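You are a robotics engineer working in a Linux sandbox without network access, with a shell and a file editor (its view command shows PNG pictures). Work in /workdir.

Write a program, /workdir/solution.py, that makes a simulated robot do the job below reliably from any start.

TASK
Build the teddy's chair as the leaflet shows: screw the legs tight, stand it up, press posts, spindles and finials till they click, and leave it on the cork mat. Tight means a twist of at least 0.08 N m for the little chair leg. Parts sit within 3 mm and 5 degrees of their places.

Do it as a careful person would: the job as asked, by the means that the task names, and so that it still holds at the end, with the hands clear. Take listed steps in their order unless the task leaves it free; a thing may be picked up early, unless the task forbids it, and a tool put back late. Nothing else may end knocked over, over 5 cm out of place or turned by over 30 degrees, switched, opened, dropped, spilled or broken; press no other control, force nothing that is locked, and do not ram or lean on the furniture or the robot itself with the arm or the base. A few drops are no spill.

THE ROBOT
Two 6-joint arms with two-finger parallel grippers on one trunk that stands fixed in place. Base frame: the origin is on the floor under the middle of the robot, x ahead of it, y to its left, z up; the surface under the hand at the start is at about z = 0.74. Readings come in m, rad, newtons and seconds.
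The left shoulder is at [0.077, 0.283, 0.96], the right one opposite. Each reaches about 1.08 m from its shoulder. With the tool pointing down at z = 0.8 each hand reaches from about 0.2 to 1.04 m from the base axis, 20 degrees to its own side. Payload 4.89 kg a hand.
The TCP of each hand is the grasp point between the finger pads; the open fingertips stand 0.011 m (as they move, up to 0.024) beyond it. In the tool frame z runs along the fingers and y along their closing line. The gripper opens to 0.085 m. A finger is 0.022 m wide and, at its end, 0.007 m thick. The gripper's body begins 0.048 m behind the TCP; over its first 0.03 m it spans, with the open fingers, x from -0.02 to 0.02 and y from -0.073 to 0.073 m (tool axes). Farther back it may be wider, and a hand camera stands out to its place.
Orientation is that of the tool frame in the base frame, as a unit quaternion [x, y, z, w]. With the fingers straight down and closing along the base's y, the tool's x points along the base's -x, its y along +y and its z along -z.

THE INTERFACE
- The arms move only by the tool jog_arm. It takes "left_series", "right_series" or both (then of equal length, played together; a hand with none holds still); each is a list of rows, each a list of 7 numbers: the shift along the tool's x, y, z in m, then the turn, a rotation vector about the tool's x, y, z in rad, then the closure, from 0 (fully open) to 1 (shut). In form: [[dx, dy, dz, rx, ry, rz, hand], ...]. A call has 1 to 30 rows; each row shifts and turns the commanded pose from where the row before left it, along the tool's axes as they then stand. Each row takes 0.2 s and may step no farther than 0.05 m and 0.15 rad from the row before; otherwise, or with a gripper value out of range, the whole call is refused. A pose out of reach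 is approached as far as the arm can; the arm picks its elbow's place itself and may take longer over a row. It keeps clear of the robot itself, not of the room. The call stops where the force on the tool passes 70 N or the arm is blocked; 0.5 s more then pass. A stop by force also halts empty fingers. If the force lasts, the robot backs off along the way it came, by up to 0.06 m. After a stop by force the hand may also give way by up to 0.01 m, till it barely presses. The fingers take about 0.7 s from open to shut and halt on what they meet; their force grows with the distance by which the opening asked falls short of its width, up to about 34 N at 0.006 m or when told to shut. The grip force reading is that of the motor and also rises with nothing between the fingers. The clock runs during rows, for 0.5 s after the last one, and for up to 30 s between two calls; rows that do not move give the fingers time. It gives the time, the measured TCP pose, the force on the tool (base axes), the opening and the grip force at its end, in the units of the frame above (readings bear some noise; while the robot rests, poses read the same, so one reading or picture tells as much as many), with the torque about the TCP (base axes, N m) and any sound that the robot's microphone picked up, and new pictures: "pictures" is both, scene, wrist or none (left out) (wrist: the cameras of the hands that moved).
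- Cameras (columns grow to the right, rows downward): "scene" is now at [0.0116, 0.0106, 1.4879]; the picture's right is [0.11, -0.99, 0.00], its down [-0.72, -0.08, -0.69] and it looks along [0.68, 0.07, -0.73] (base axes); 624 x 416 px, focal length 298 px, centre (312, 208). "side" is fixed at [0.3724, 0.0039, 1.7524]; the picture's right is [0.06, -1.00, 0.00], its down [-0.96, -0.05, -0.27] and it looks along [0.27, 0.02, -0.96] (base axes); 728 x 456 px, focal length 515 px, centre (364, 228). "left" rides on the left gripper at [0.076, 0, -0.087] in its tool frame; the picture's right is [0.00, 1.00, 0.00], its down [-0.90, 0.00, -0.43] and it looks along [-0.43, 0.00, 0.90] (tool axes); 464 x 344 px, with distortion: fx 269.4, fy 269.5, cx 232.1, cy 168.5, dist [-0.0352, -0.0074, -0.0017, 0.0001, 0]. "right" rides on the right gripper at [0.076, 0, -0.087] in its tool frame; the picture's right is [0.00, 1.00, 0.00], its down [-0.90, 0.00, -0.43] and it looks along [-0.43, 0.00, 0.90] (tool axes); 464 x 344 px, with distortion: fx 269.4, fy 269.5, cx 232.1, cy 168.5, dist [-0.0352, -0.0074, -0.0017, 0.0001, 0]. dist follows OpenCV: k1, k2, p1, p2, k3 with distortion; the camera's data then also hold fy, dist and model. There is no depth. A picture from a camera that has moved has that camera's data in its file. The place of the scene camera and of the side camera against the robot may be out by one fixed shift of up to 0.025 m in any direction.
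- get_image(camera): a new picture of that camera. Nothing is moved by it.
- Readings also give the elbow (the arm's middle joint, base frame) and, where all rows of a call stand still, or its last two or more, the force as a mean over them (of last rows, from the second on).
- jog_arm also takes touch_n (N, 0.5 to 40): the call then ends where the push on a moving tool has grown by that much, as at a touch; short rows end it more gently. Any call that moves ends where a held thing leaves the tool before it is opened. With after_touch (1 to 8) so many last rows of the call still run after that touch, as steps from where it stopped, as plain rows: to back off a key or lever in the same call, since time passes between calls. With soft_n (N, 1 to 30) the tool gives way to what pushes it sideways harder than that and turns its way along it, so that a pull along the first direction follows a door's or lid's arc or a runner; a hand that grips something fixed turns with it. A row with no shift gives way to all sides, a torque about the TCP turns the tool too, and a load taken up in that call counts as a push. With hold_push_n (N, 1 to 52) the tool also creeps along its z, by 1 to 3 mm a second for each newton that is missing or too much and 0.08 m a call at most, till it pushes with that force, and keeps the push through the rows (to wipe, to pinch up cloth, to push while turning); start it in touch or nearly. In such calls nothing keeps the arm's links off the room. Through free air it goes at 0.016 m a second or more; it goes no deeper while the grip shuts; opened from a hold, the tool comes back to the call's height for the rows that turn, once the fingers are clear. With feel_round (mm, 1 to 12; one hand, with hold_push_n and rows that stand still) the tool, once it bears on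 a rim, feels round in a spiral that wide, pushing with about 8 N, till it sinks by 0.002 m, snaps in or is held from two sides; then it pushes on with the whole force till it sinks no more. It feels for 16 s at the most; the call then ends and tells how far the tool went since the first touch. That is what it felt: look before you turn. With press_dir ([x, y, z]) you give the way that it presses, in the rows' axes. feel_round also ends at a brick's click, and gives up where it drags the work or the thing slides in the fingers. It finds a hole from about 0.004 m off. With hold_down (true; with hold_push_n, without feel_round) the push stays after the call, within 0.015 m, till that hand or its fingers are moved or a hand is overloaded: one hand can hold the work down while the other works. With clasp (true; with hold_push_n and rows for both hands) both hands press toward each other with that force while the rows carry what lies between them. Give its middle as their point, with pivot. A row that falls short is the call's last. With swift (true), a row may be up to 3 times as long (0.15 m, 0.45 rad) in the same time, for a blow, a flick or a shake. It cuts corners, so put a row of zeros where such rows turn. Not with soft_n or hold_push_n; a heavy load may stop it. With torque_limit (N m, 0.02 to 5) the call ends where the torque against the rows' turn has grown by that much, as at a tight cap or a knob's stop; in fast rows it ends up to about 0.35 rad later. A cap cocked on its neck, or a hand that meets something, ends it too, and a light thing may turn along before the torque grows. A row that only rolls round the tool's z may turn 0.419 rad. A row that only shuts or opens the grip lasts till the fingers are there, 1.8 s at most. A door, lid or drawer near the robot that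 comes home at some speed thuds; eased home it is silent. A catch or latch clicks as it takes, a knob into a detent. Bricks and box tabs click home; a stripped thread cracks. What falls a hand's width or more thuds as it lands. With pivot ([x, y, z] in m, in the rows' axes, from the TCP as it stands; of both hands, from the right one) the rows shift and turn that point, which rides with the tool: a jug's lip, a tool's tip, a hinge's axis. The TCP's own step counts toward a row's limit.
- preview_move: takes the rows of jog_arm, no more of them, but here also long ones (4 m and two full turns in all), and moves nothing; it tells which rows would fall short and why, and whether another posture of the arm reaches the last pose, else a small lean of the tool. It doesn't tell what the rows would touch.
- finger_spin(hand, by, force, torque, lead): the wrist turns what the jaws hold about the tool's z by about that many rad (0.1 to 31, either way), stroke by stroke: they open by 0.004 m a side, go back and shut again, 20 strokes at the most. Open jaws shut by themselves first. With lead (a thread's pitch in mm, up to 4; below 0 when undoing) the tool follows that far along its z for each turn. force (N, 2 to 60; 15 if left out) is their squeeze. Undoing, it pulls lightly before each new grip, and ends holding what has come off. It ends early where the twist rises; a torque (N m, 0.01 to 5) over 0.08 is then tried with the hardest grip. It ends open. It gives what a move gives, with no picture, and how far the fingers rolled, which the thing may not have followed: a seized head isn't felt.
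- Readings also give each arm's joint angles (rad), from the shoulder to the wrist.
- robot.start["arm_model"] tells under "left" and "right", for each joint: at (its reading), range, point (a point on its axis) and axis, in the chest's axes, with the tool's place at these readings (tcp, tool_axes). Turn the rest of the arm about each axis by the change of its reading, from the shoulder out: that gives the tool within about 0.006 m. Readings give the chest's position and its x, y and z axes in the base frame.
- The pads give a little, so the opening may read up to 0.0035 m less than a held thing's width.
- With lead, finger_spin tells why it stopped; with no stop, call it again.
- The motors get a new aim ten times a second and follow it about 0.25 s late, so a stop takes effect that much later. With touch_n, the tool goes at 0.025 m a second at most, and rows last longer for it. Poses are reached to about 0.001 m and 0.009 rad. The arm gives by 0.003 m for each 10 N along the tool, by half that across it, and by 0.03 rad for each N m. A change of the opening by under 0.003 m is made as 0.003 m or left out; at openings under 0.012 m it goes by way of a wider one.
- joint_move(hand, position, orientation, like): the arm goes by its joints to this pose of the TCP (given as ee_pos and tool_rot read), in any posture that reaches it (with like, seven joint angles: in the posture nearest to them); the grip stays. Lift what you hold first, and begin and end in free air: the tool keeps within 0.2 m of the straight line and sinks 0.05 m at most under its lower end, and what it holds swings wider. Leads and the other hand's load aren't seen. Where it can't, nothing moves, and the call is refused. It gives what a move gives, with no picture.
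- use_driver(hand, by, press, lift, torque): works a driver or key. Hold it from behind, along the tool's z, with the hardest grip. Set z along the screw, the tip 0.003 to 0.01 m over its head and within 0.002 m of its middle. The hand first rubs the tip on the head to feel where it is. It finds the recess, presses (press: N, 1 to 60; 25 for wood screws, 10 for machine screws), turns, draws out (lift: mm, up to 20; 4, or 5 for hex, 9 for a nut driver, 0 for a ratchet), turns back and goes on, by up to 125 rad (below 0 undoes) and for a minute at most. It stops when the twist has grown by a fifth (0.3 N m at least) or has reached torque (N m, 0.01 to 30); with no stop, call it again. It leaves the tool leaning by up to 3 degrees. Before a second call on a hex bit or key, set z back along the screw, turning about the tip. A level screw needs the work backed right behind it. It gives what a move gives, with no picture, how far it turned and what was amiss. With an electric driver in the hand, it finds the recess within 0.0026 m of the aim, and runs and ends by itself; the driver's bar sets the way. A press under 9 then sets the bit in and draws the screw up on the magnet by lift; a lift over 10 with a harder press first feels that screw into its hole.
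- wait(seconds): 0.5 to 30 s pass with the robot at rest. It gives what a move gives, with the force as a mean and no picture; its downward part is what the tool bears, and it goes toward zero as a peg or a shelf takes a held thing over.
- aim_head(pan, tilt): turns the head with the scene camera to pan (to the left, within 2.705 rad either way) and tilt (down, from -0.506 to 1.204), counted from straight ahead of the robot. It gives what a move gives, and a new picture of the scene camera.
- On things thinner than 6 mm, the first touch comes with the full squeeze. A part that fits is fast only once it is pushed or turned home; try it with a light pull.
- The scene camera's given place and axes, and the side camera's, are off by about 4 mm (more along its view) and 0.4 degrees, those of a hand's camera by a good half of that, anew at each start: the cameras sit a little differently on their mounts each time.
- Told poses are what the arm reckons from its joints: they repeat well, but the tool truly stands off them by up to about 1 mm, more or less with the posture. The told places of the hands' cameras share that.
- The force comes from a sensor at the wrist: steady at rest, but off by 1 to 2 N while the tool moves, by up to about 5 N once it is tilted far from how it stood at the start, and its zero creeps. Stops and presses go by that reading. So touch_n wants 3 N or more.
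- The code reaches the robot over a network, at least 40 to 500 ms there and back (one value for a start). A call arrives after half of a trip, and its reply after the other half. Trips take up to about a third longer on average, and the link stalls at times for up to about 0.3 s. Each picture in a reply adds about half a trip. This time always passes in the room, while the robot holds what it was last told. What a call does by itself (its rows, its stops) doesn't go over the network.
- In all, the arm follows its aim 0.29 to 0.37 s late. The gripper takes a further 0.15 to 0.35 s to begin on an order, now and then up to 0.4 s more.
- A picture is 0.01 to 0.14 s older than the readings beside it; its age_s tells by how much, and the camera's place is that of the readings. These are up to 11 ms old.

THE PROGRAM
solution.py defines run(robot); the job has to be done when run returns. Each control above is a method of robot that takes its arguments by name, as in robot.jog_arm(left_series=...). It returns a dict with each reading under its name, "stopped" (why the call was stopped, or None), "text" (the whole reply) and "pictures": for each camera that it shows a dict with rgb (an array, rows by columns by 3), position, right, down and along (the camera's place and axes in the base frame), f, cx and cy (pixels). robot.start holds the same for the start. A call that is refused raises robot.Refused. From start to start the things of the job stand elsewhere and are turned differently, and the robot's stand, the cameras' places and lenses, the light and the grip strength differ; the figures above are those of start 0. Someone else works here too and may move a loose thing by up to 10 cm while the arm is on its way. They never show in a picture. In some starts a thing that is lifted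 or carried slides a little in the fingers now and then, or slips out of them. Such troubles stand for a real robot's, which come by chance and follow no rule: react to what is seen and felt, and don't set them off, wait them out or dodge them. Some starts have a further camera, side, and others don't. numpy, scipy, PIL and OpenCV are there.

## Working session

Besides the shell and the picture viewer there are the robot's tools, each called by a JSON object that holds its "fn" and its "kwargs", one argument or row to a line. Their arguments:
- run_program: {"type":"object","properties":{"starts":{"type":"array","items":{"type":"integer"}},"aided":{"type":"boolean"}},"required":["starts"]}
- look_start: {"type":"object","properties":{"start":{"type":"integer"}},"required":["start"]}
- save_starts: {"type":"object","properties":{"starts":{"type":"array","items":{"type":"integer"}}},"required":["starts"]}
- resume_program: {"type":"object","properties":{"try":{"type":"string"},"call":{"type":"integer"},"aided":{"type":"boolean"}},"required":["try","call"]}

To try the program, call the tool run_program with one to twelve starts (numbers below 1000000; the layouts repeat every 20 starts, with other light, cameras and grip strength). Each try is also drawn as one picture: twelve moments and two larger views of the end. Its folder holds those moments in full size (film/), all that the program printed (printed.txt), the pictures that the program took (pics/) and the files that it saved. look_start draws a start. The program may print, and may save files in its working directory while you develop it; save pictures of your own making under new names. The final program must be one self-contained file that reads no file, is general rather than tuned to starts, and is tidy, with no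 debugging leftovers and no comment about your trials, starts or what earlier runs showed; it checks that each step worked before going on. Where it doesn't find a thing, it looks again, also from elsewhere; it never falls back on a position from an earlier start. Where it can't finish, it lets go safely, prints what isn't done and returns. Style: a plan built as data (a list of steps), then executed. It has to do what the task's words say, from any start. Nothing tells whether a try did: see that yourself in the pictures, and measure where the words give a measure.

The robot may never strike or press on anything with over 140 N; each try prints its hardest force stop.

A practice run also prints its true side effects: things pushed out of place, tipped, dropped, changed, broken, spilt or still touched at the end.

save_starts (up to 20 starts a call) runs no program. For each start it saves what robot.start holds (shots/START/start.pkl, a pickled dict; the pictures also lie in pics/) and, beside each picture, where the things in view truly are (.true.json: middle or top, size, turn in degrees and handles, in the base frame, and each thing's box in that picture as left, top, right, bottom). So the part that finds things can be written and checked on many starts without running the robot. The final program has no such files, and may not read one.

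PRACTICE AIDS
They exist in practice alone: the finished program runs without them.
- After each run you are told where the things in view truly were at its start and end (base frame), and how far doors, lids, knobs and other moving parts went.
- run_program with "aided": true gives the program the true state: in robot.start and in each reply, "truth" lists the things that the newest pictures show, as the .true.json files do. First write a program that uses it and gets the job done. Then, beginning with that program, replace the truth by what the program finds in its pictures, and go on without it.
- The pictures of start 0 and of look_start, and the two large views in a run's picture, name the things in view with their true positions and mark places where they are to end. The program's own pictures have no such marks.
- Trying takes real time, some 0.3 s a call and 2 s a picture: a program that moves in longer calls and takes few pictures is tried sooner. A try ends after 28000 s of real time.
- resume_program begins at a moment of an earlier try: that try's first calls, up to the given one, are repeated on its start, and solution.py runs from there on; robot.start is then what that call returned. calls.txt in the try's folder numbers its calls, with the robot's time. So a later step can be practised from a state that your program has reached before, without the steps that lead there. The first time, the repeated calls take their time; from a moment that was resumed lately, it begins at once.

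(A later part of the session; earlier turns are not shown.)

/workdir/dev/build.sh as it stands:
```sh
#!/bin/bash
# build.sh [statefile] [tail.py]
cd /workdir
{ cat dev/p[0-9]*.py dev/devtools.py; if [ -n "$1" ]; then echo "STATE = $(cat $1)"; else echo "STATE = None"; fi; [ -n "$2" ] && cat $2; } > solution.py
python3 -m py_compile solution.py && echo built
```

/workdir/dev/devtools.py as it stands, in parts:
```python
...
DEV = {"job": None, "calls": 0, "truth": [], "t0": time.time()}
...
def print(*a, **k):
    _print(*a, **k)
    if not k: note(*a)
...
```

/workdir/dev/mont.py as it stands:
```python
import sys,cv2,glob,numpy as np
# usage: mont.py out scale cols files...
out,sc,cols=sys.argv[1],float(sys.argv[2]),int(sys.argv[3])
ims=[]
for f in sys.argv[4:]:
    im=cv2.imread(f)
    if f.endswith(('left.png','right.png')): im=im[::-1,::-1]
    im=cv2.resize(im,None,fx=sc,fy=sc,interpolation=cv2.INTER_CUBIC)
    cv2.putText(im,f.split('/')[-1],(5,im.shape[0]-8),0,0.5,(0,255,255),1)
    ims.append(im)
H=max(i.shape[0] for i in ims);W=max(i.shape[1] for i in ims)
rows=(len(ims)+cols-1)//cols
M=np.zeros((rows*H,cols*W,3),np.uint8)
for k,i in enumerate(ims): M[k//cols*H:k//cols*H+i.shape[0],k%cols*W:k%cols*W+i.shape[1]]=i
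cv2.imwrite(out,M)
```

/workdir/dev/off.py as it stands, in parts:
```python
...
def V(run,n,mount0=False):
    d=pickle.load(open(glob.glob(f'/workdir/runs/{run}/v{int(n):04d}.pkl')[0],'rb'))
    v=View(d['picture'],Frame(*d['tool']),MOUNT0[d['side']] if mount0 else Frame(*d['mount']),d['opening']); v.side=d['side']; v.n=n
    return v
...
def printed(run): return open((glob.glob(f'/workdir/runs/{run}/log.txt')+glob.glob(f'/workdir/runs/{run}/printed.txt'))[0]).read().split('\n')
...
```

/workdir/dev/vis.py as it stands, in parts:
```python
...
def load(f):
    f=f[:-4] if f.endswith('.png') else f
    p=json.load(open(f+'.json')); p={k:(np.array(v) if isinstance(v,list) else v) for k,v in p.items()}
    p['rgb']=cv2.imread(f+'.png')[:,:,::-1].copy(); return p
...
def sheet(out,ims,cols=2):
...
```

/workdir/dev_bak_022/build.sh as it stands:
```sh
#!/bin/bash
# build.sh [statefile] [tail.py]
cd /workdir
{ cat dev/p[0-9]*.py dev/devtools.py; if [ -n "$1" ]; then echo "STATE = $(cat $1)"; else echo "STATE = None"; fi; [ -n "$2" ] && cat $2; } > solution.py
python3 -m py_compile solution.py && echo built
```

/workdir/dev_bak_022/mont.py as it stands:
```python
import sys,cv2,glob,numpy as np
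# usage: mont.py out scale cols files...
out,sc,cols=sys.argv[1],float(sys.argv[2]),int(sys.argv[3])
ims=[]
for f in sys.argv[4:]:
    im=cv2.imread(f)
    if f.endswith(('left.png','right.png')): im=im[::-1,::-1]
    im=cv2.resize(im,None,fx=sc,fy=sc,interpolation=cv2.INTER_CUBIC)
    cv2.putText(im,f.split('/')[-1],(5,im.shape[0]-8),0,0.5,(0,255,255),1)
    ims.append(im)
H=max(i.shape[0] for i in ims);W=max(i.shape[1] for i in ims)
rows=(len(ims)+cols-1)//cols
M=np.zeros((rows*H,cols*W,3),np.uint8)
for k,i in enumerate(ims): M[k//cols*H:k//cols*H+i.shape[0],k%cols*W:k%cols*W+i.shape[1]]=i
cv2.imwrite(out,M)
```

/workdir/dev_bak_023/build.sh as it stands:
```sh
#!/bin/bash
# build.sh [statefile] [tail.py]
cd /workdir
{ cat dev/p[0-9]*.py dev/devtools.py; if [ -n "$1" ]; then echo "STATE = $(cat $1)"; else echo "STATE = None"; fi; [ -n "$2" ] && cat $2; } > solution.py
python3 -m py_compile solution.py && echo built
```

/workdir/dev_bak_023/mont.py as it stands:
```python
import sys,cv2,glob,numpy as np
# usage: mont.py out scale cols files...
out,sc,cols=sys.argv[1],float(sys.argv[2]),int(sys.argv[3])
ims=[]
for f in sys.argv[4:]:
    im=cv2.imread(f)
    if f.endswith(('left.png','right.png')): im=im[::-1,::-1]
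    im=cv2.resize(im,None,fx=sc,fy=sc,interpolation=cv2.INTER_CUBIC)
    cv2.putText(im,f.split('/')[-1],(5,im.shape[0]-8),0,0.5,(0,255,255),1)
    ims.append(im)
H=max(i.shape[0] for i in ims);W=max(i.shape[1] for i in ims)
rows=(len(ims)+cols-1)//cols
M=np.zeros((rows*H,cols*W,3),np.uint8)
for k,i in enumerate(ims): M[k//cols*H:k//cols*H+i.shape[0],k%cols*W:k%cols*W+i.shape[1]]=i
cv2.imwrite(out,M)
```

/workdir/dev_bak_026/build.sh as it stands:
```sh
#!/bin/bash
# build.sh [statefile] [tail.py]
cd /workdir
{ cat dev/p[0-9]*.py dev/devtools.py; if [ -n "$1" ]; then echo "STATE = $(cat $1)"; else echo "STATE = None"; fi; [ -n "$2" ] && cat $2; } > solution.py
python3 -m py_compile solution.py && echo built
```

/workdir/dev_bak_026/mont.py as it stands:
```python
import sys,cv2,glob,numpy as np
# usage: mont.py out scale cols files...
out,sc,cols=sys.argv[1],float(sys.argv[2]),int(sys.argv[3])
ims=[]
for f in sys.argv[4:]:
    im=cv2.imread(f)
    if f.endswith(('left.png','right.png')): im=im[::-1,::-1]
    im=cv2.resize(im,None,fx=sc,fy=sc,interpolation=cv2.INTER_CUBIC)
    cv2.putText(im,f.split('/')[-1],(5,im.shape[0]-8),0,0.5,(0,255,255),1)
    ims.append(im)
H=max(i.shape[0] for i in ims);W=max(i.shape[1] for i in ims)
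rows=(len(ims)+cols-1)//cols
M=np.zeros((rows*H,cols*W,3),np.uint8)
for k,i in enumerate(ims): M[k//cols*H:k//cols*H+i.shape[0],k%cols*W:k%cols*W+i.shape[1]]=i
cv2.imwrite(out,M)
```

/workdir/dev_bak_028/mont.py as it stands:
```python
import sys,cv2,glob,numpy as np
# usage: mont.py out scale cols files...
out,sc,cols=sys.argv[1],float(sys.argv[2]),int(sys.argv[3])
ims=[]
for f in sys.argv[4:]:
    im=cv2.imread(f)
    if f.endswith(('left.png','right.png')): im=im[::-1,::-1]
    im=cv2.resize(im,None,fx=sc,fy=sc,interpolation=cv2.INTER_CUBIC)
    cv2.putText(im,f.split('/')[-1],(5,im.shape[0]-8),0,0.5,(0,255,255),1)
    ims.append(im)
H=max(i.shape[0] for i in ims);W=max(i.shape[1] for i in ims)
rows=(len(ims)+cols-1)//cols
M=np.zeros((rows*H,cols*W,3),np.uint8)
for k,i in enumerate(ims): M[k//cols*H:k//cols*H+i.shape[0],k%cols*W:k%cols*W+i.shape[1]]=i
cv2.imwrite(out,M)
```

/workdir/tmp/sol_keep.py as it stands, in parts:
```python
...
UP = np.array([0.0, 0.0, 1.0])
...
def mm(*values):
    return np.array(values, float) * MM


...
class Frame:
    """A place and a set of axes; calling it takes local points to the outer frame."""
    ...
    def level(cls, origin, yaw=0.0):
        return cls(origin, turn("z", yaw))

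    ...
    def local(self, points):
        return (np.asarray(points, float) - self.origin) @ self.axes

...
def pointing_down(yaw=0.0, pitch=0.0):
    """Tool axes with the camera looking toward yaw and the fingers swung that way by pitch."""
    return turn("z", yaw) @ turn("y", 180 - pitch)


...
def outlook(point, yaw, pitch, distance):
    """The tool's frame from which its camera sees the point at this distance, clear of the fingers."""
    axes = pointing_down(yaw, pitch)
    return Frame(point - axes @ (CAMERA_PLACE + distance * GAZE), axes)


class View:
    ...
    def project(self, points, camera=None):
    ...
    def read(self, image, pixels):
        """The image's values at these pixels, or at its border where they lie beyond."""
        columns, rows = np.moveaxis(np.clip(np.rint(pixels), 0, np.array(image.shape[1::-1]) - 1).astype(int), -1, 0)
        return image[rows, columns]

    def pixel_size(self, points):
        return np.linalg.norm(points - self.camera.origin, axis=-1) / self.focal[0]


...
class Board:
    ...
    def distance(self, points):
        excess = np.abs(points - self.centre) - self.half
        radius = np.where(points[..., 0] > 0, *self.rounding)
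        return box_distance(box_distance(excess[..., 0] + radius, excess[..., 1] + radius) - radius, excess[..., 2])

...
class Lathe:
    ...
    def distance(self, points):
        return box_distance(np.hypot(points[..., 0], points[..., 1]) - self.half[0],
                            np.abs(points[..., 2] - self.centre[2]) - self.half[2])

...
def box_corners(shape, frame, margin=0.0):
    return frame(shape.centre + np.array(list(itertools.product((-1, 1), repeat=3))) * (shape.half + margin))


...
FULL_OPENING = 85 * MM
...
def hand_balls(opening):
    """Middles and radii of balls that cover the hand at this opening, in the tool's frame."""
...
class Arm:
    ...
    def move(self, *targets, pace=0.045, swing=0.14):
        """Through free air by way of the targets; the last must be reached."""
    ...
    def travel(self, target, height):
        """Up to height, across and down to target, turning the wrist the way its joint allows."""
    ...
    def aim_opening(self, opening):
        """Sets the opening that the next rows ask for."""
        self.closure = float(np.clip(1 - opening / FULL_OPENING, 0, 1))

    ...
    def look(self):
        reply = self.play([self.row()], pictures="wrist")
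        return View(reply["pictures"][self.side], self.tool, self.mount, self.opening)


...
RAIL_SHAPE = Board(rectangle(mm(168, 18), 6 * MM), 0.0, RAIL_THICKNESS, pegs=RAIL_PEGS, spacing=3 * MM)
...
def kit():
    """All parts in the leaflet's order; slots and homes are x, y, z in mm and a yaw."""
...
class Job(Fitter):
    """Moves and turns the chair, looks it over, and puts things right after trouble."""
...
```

View /workdir/tmp/b.png

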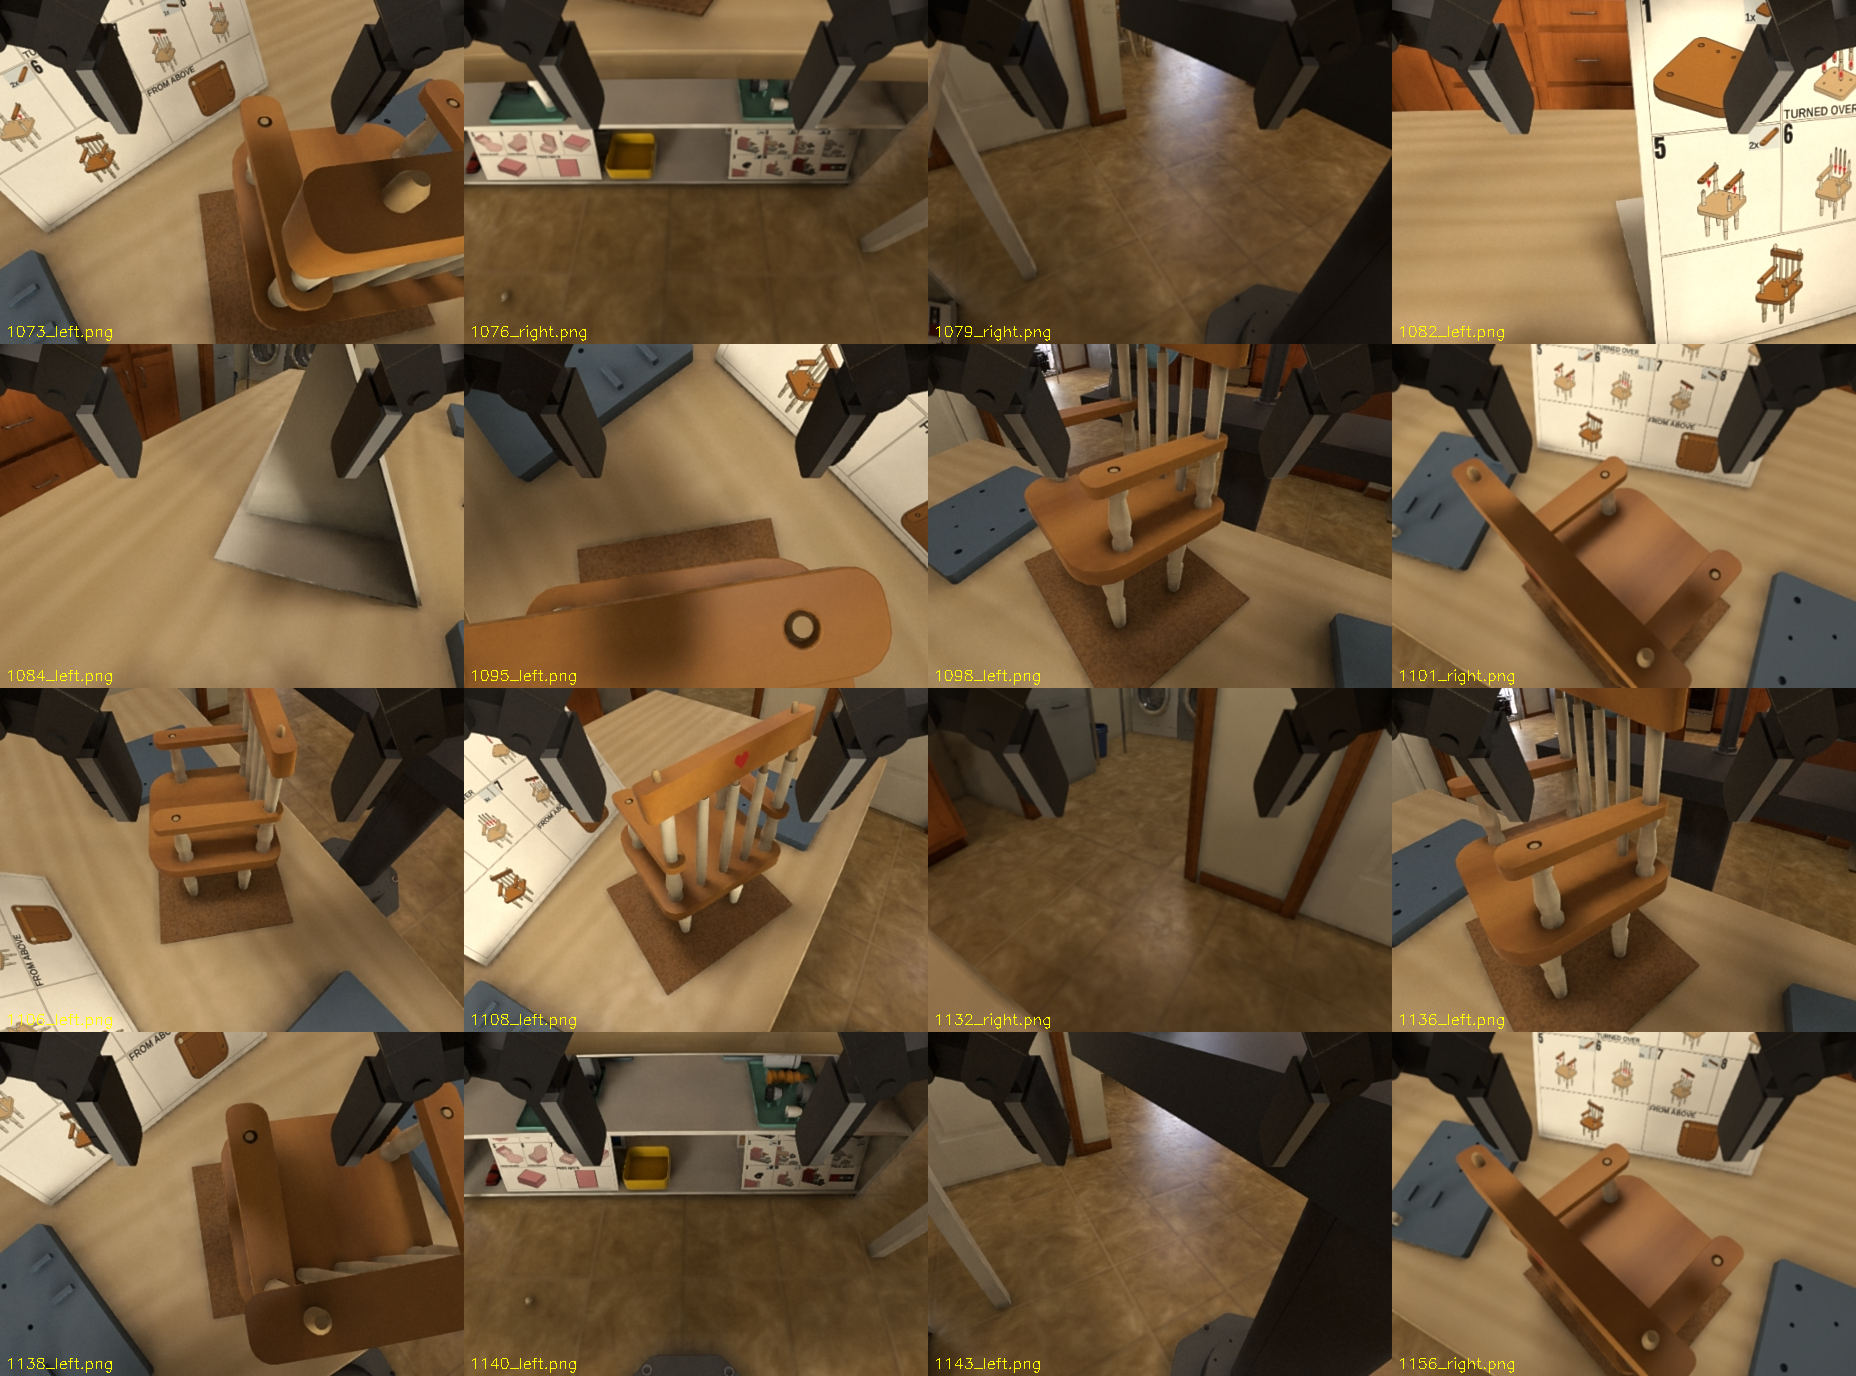

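```bash
cd /workdir && P=runs/028_start51/pics; python3 - <<'E' > tmp/o1.txt
import json,glob,os,numpy as np
out=[]
for f in sorted(glob.glob('runs/028_start51/pics/*.json'),key=lambda f:int(os.path.basename(f).split('_')[0])):
    n=int(os.path.basename(f).split('_')[0]); d=json.load(open(f))
    if 700<n<1110:
        v=np.array([0.62,0.01,0.98])-d['position']; r=np.linalg.norm(v)
        if (v@d['along'])/r>0.9 and 0.15<r<0.45 and d['along'][2]>-0.85: out.append(f[:-5]+'.png')
print(' '.join(out))
E
cat tmp/o1.txt | wc -w; python3 dev/mont.py tmp/b.png 0.8 5 $(cat tmp/o1.txt)
```

```text
16
```

View /workdir/tmp/b.png

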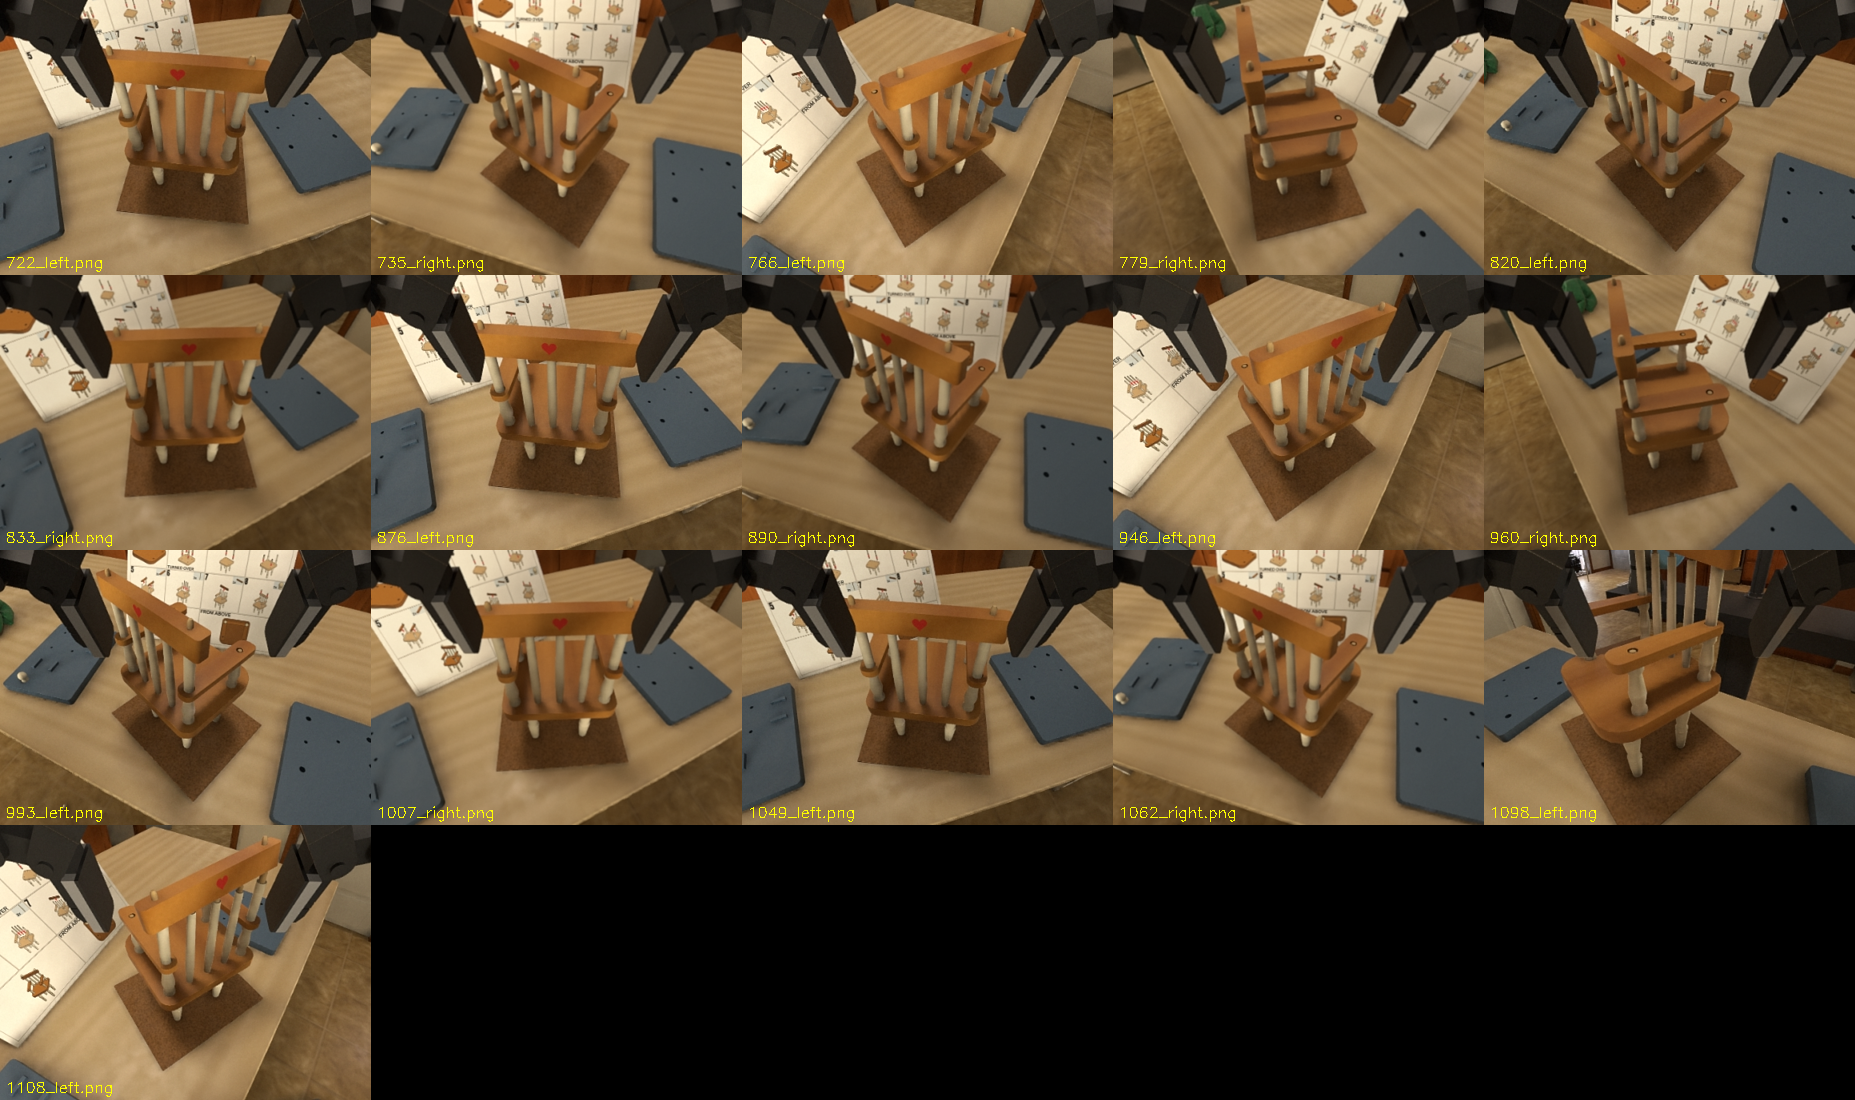

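```bash
cd /workdir && cat > solution.py <<'E'
def run(robot):
    s = robot.start
    print({k: s[k] for k in s if k.startswith("left_")}, s.get("stopped"))
    robot.aim_head(pan=0.1, tilt=0.7)
    r = robot.get_image(camera="left")
    r = robot.get_image(camera="right")
E
```

```text
(no output)
```

{"fn": "resume_program", "kwargs": {
  "try": "028_start51",
  "call": 1017,
  "aided": true
}}

```text
start 51: the program ran to its end; ended at 2553 s after 3 calls; force stops 0; side effects: wc finial1 on the floor; wc crest is still touched; picture: runs/041_start51/film.png
truly, at the start (base frame, m): cork mat top [0.66, -0.006, 0.744], turned -111.0 degrees; little chair seat middle [0.66, -0.006, 0.753], turned 69.0 degrees; armrest middle [0.751, 0.299, 0.773], turned -80.0 degrees; armrest middle [0.647, 0.37, 0.773], turned 10.0 degrees; top rail middle [0.58, -0.305, 0.777], turned -90.0 degrees; little chair leg middle [0.769, 0.427, 0.818], turned -80.0 degrees; little chair leg middle [0.78, 0.363, 0.818], turned -80.0 degrees; little chair leg middle [0.705, 0.416, 0.818], turned -80.0 degrees; little chair leg middle [0.716, 0.352, 0.818], turned -80.0 degrees; back post middle [0.76, -0.245, 0.824], turned -90.0 degrees; back post middle [0.76, -0.365, 0.824], turned -90.0 degrees; short arm post middle [0.645, -0.245, 0.789], turned -90.0 degrees; short arm post middle [0.645, -0.365, 0.789], turned -90.0 degrees; back spindle middle [0.703, -0.245, 0.821], turned -90.0 degrees; back spindle middle [0.73, -0.305, 0.821], turned -90.0 degrees; back spindle middle [0.703, -0.365, 0.821], turned -90.0 degrees
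truly, at the end (base frame, m): cork mat top [0.661, -0.006, 0.744], turned -111.0 degrees; little chair seat middle [0.665, -0.006, 0.878], turned 68.0 degrees; armrest middle [0.682, 0.058, 0.952], turned -112.0 degrees; armrest middle [0.633, -0.064, 0.952], turned 68.0 degrees; top rail middle [0.614, 0.019, 1.043], turned 68.0 degrees; little chair leg middle [0.644, 0.054, 0.811], turned -119.0 degrees; little chair leg middle [0.608, -0.034, 0.811], turned -123.0 degrees; little chair leg middle [0.722, 0.023, 0.811], turned -120.0 degrees; back post middle [0.636, 0.077, 0.951], turned -112.0 degrees; back post middle [0.586, -0.045, 0.951], turned -112.0 degrees; short arm post middle [0.722, 0.042, 0.916], turned 158.0 degrees; short arm post middle [0.672, -0.08, 0.916], turned -22.0 degrees; back spindle middle [0.623, 0.046, 0.949], turned -22.0 degrees; back spindle middle [0.599, -0.013, 0.949], turned -22.0 degrees; back spindle middle [0.611, 0.016, 0.949], turned -23.0 degrees; finial middle [0.59, 0.385, 0.772], turned -80.0 degrees
{'left_ee_pos': [0.7106, 0.0911, 0.9628], 'left_tool_rot': [0.788, 0.54, 0.026, 0.295], 'left_force': [-0.1, 1.7, 14.7], 'left_mean force': [-0.17, 1.71, 14.82], 'left_ft_torque': [-0.12, 0.86, 0.01], 'left_gripper_width': 0.0313, 'left_grip_force': 0.1, 'left_joint angles': [0.154, 0.445, 0.0, 1.744, 2.663, 1.185, -1.691], 'left_elbow': [0.2401, 0.3848, 1.3439]} None
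```

```bash
cd /workdir && cp tmp/sol_keep.py solution.py; ls runs/041_start51/pics runs/041_start51/film; python3 dev/mont.py tmp/b.png 1.6 2 $(ls runs/041_start51/pics/*.png | tail -3) $(ls runs/041_start51/film/* | tail -1); cat > tmp/h4.py <<'E'
exec(open('dev/off.py').read())
tool=Frame([0.7106, 0.0911, 0.9628],Rotation.from_quat([0.788, 0.54, 0.026, 0.295]).as_matrix())
seat=Frame.level([0.6655,-0.0055,0.887],158)
P,R=hand_balls(0.0313)
print('axes',tool.axes, 180-tool.tilt)
for p in kit()[4:14]:
    f=seat@p.home
    for dz in (0,-0.008):
        d=p.kind.shape.distance(f.local(tool(P)+UP*dz))-R; k=np.argmin(d)
        print(p.kind.name,round(d[k]*1000,1),P[k]*1000,end=' | ')
    print()
f=seat@kit()[13].home
print(tool.local(box_corners(RAIL_SHAPE,f))*1000)
E
python3 tmp/h4.py
```

```text
runs/041_start51/film:
00_1393s.png
01_1471s.png
02_1549s.png
03_1719s.png
04_1813s.png
05_1931s.png
06_2035s.png
07_2143s.png
08_2258s.png
09_2506s.png
10_2552s.png
11_2553s.png

runs/041_start51/pics:
1092_scene.json
1092_scene.png
1093_left.json
1093_left.png
1094_right.json
1094_right.png
axes [[ 0.42  0.84  0.36]
 [ 0.87 -0.24 -0.44]
 [-0.28  0.49 -0.82]] 34.44789264929645
back post 17.2 [-16.   -47.89 -32.  ] | back post 17.2 [-16.   -47.89 -32.  ] | 
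back post 147.2 [-16.   -42.47 -22.  ] | back post 147.2 [-16.   -42.47 -22.  ] | 
short post 15.6 [-11.    22.47  24.  ] | short post 15.6 [-11.    22.47  24.  ] | 
short post 146.7 [-11.     4.49  24.  ] | short post 146.7 [-11.     4.49  24.  ] | 
armrest 139.3 [-11.   -22.47  24.  ] | armrest 140.2 [-11.   -22.47  24.  ] | 
armrest 8.9 [-11.    -4.49  24.  ] | armrest 8.7 [-16.   -28.47 -14.  ] | 
spindle 52.9 [-16.   -42.47 -22.  ] | spindle 52.9 [-16.   -42.47 -22.  ] | 
spindle 84.3 [-16.   -42.47 -22.  ] | spindle 84.3 [-16.   -42.47 -22.  ] | 
spindle 116.0 [-16.   -42.47 -22.  ] | spindle 116.0 [-16.   -42.47 -22.  ] | 
top rail 11.7 [   0.    0. -105.] | top rail 10.6 [   0.    0. -105.] | 
[[ -39.61  -40.59  -70.59]
 [ -46.83  -27.78  -92.03]
 [ -38.52  -25.01  -61.65]
 [ -45.73  -12.2   -83.09]
 [-200.69  -55.33  -25.19]
 [-207.9   -42.52  -46.63]
 [-199.59  -39.75  -16.24]
 [-206.81  -26.94  -37.68]]
```

View /workdir/tmp/b.png

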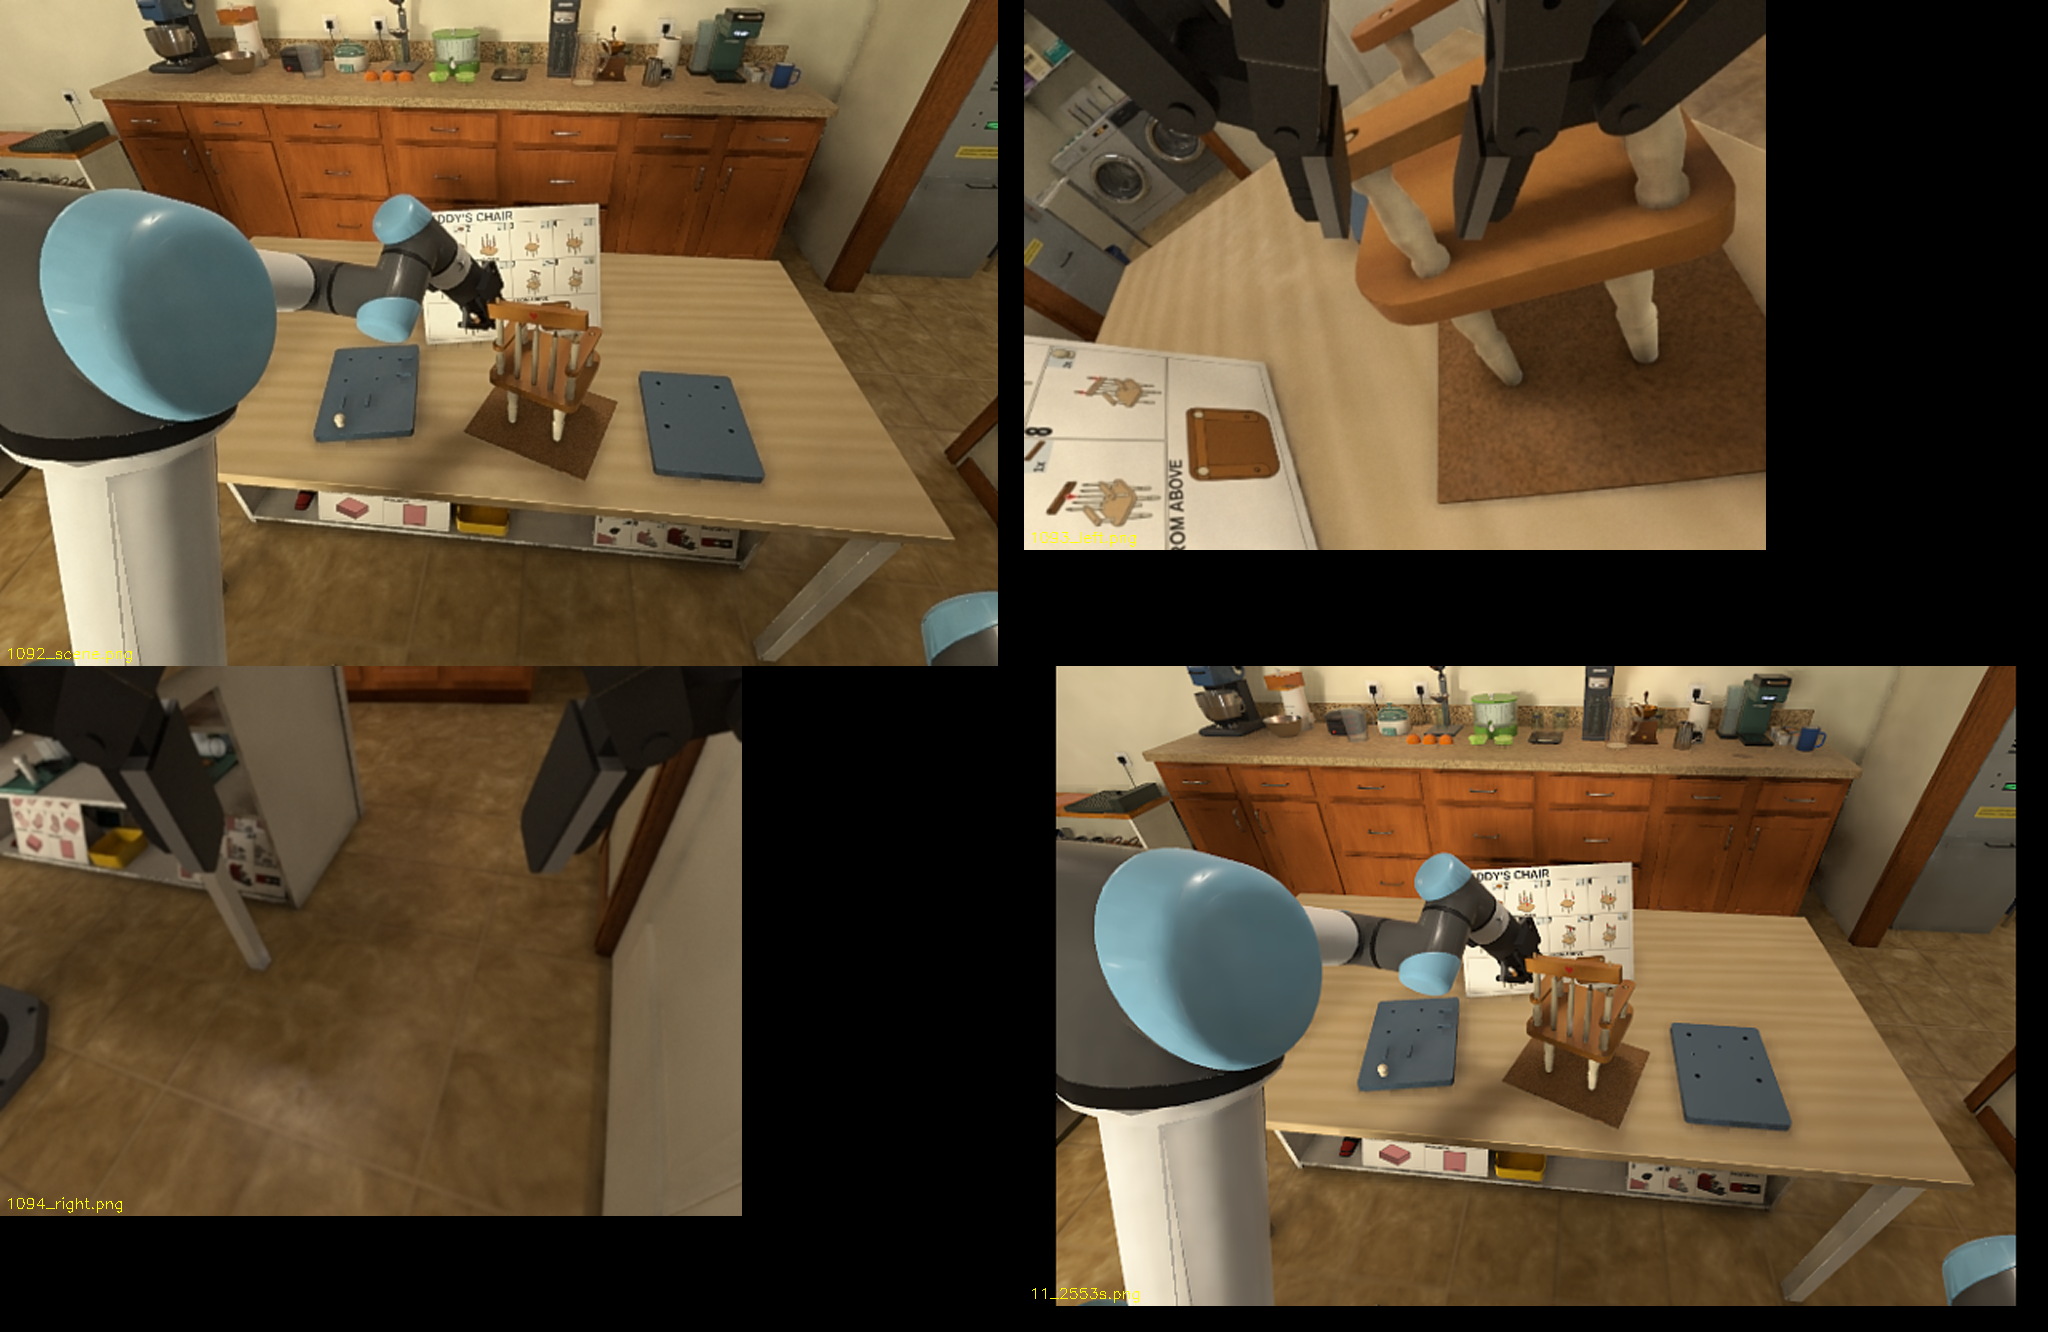

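```bash
cd /workdir && cat > tmp/tail_hand.py <<'E'
def run(robot):
    job = Job(robot); DEV["job"] = job
    L, R = job.left, job.right
    R.aim_opening(FULL_OPENING); L.aim_opening(0.031)
    L.travel(Frame([0.55, 0.22, 1.16], pointing_down(0)), 1.16)
    p = outlook(np.array([0.55, 0.22, 1.26]), 90, 62, 0.26)
    R.travel(Frame([0.5, -0.3, 1.2], pointing_down(45)), 1.2)
    R.move(p)
    for yaw in (0, 45, 90, -45, -90):
        L.move(Frame([0.55, 0.22, 1.16], pointing_down(yaw)))
        R.look()
        print(DEV["calls"], L.tool.origin.tolist(), L.tool.axes.tolist())
E
bash dev/build.sh "" tmp/tail_hand.py
```

```text
built
```

{"fn": "resume_program", "kwargs": {
  "try": "028_start51",
  "call": 2
}}

```text
start 51: the program ran to its end; ended at 30 s after 13 calls; force stops 0; side effects: none; picture: runs/042_start51/film.png
truly, at the start (base frame, m): cork mat top [0.66, -0.006, 0.744], turned -111.0 degrees; little chair seat middle [0.66, -0.006, 0.753], turned 69.0 degrees; armrest middle [0.751, 0.299, 0.773], turned -80.0 degrees; armrest middle [0.647, 0.37, 0.773], turned 10.0 degrees; top rail middle [0.58, -0.305, 0.777], turned -90.0 degrees; little chair leg middle [0.769, 0.427, 0.818], turned -80.0 degrees; little chair leg middle [0.78, 0.363, 0.818], turned -80.0 degrees; little chair leg middle [0.705, 0.416, 0.818], turned -80.0 degrees; little chair leg middle [0.716, 0.352, 0.818], turned -80.0 degrees; back post middle [0.76, -0.245, 0.824], turned -90.0 degrees; back post middle [0.76, -0.365, 0.824], turned -90.0 degrees; short arm post middle [0.645, -0.245, 0.789], turned -90.0 degrees; short arm post middle [0.645, -0.365, 0.789], turned -90.0 degrees; back spindle middle [0.703, -0.245, 0.821], turned -90.0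 degrees; back spindle middle [0.73, -0.305, 0.821], turned -90.0 degrees; back spindle middle [0.703, -0.365, 0.821], turned -90.0 degrees
truly, at the end (base frame, m): cork mat top [0.66, -0.006, 0.744], turned -111.0 degrees; little chair seat middle [0.66, -0.006, 0.753], turned 69.0 degrees; armrest middle [0.751, 0.299, 0.773], turned -80.0 degrees; armrest middle [0.647, 0.37, 0.773], turned 10.0 degrees; top rail middle [0.58, -0.305, 0.777], turned -90.0 degrees; little chair leg middle [0.769, 0.427, 0.818], turned -80.0 degrees; little chair leg middle [0.78, 0.363, 0.818], turned -80.0 degrees; little chair leg middle [0.705, 0.416, 0.818], turned -80.0 degrees; little chair leg middle [0.716, 0.352, 0.818], turned -80.0 degrees; back post middle [0.76, -0.245, 0.824], turned -90.0 degrees; back post middle [0.76, -0.365, 0.824], turned -90.0 degrees; short arm post middle [0.645, -0.245, 0.789], turned -90.0 degrees; short arm post middle [0.645, -0.365, 0.789], turned -90.0 degrees; back spindle middle [0.703, -0.245, 0.821], turned -90.0 degrees; back spindle middle [0.73, -0.305, 0.821], turned -90.0 degrees; back spindle middle [0.703, -0.365, 0.821], turned -90.0 degrees
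5 [0.5503, 0.2201, 1.1598] [[-0.9999920000639998, 7.999936000512e-06, 0.003999968000256], [-7.999936000512e-06, 0.9999920000639998, -0.003999968000256], [-0.003999968000256, -0.003999968000256, -0.9999840001279993]]
7 [0.5498, 0.22, 1.1599] [[-0.7099045951789991, -0.7042930171025232, 0.002609943364628673], [-0.7042970139530051, 0.7099045951789991, -0.0010871433310551287], [-0.0010871433310551287, -0.002609943364628673, -0.9999960031495185]]
9 [0.55, 0.22, 1.1598] [[0.005660635923782076, -0.9999749927729112, -0.004239225136064322], [-0.9999829950855795, -0.005654634189280805, -0.0014264122331353762], [0.0014024052951302924, 0.004247227448732684, -0.9999899971091645]]
11 [0.5499, 0.2197, 1.16] [[-0.7067595297805328, 0.7074522049158943, 0.001531281828822282], [0.7074522049158943, 0.706751533530774, 0.0036942673885947486], [0.001531281828822282, 0.0036942673885947486, -0.9999920037502411]]
13 [0.5499, 0.2196, 1.1601] [[0.002831835391440419, 0.9999869961638683, -0.004241251169094883], [0.9999949985245646, -0.002825833620918116, 0.0014204190236119655], [0.0014084154825673573, -0.004245252349443085, -0.9999899970491294]]
```

```bash
cd /workdir && cp tmp/sol_keep.py solution.py; cat > tmp/h5.py <<'E'
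exec(open('dev/off.py').read())
ims=[]
for l in open('runs/042_start51/printed.txt'):
    n,rest=l.split(' ',1); o,a=eval(rest.replace('] [[','],[[')); tool=Frame(o,a)
    v=V('042_start51',n)
    sc=3; im=cv2.resize(np.clip(255*(v.rgb[...,::-1]/255)**0.55,0,255).astype(np.uint8),None,fx=sc,fy=sc,interpolation=cv2.INTER_CUBIC)
    P,R=hand_balls(0.031); mask=np.zeros(im.shape[:2],np.uint8)
    for p,r in zip(tool(P),R):
        q=(v.project(p)+.5)*sc; cv2.circle(mask,(int(q[0]),int(q[1])),int(r/v.pixel_size(p)*sc),255,-1)
    cs,_=cv2.findContours(mask,cv2.RETR_EXTERNAL,cv2.CHAIN_APPROX_NONE); cv2.drawContours(im,cs,-1,(0,255,0),1)
    q=(v.project(tool(mm(-46,-20,-88)))+.5)*sc; cv2.circle(im,(int(q[0]),int(q[1])),4,(0,0,255),-1)
    ims.append(np.ascontiguousarray(im[::-1,::-1][:, 330:1060]))
sheet('tmp/b.png',ims,3)
E
python3 tmp/h5.py
```

```text
(no output)
```

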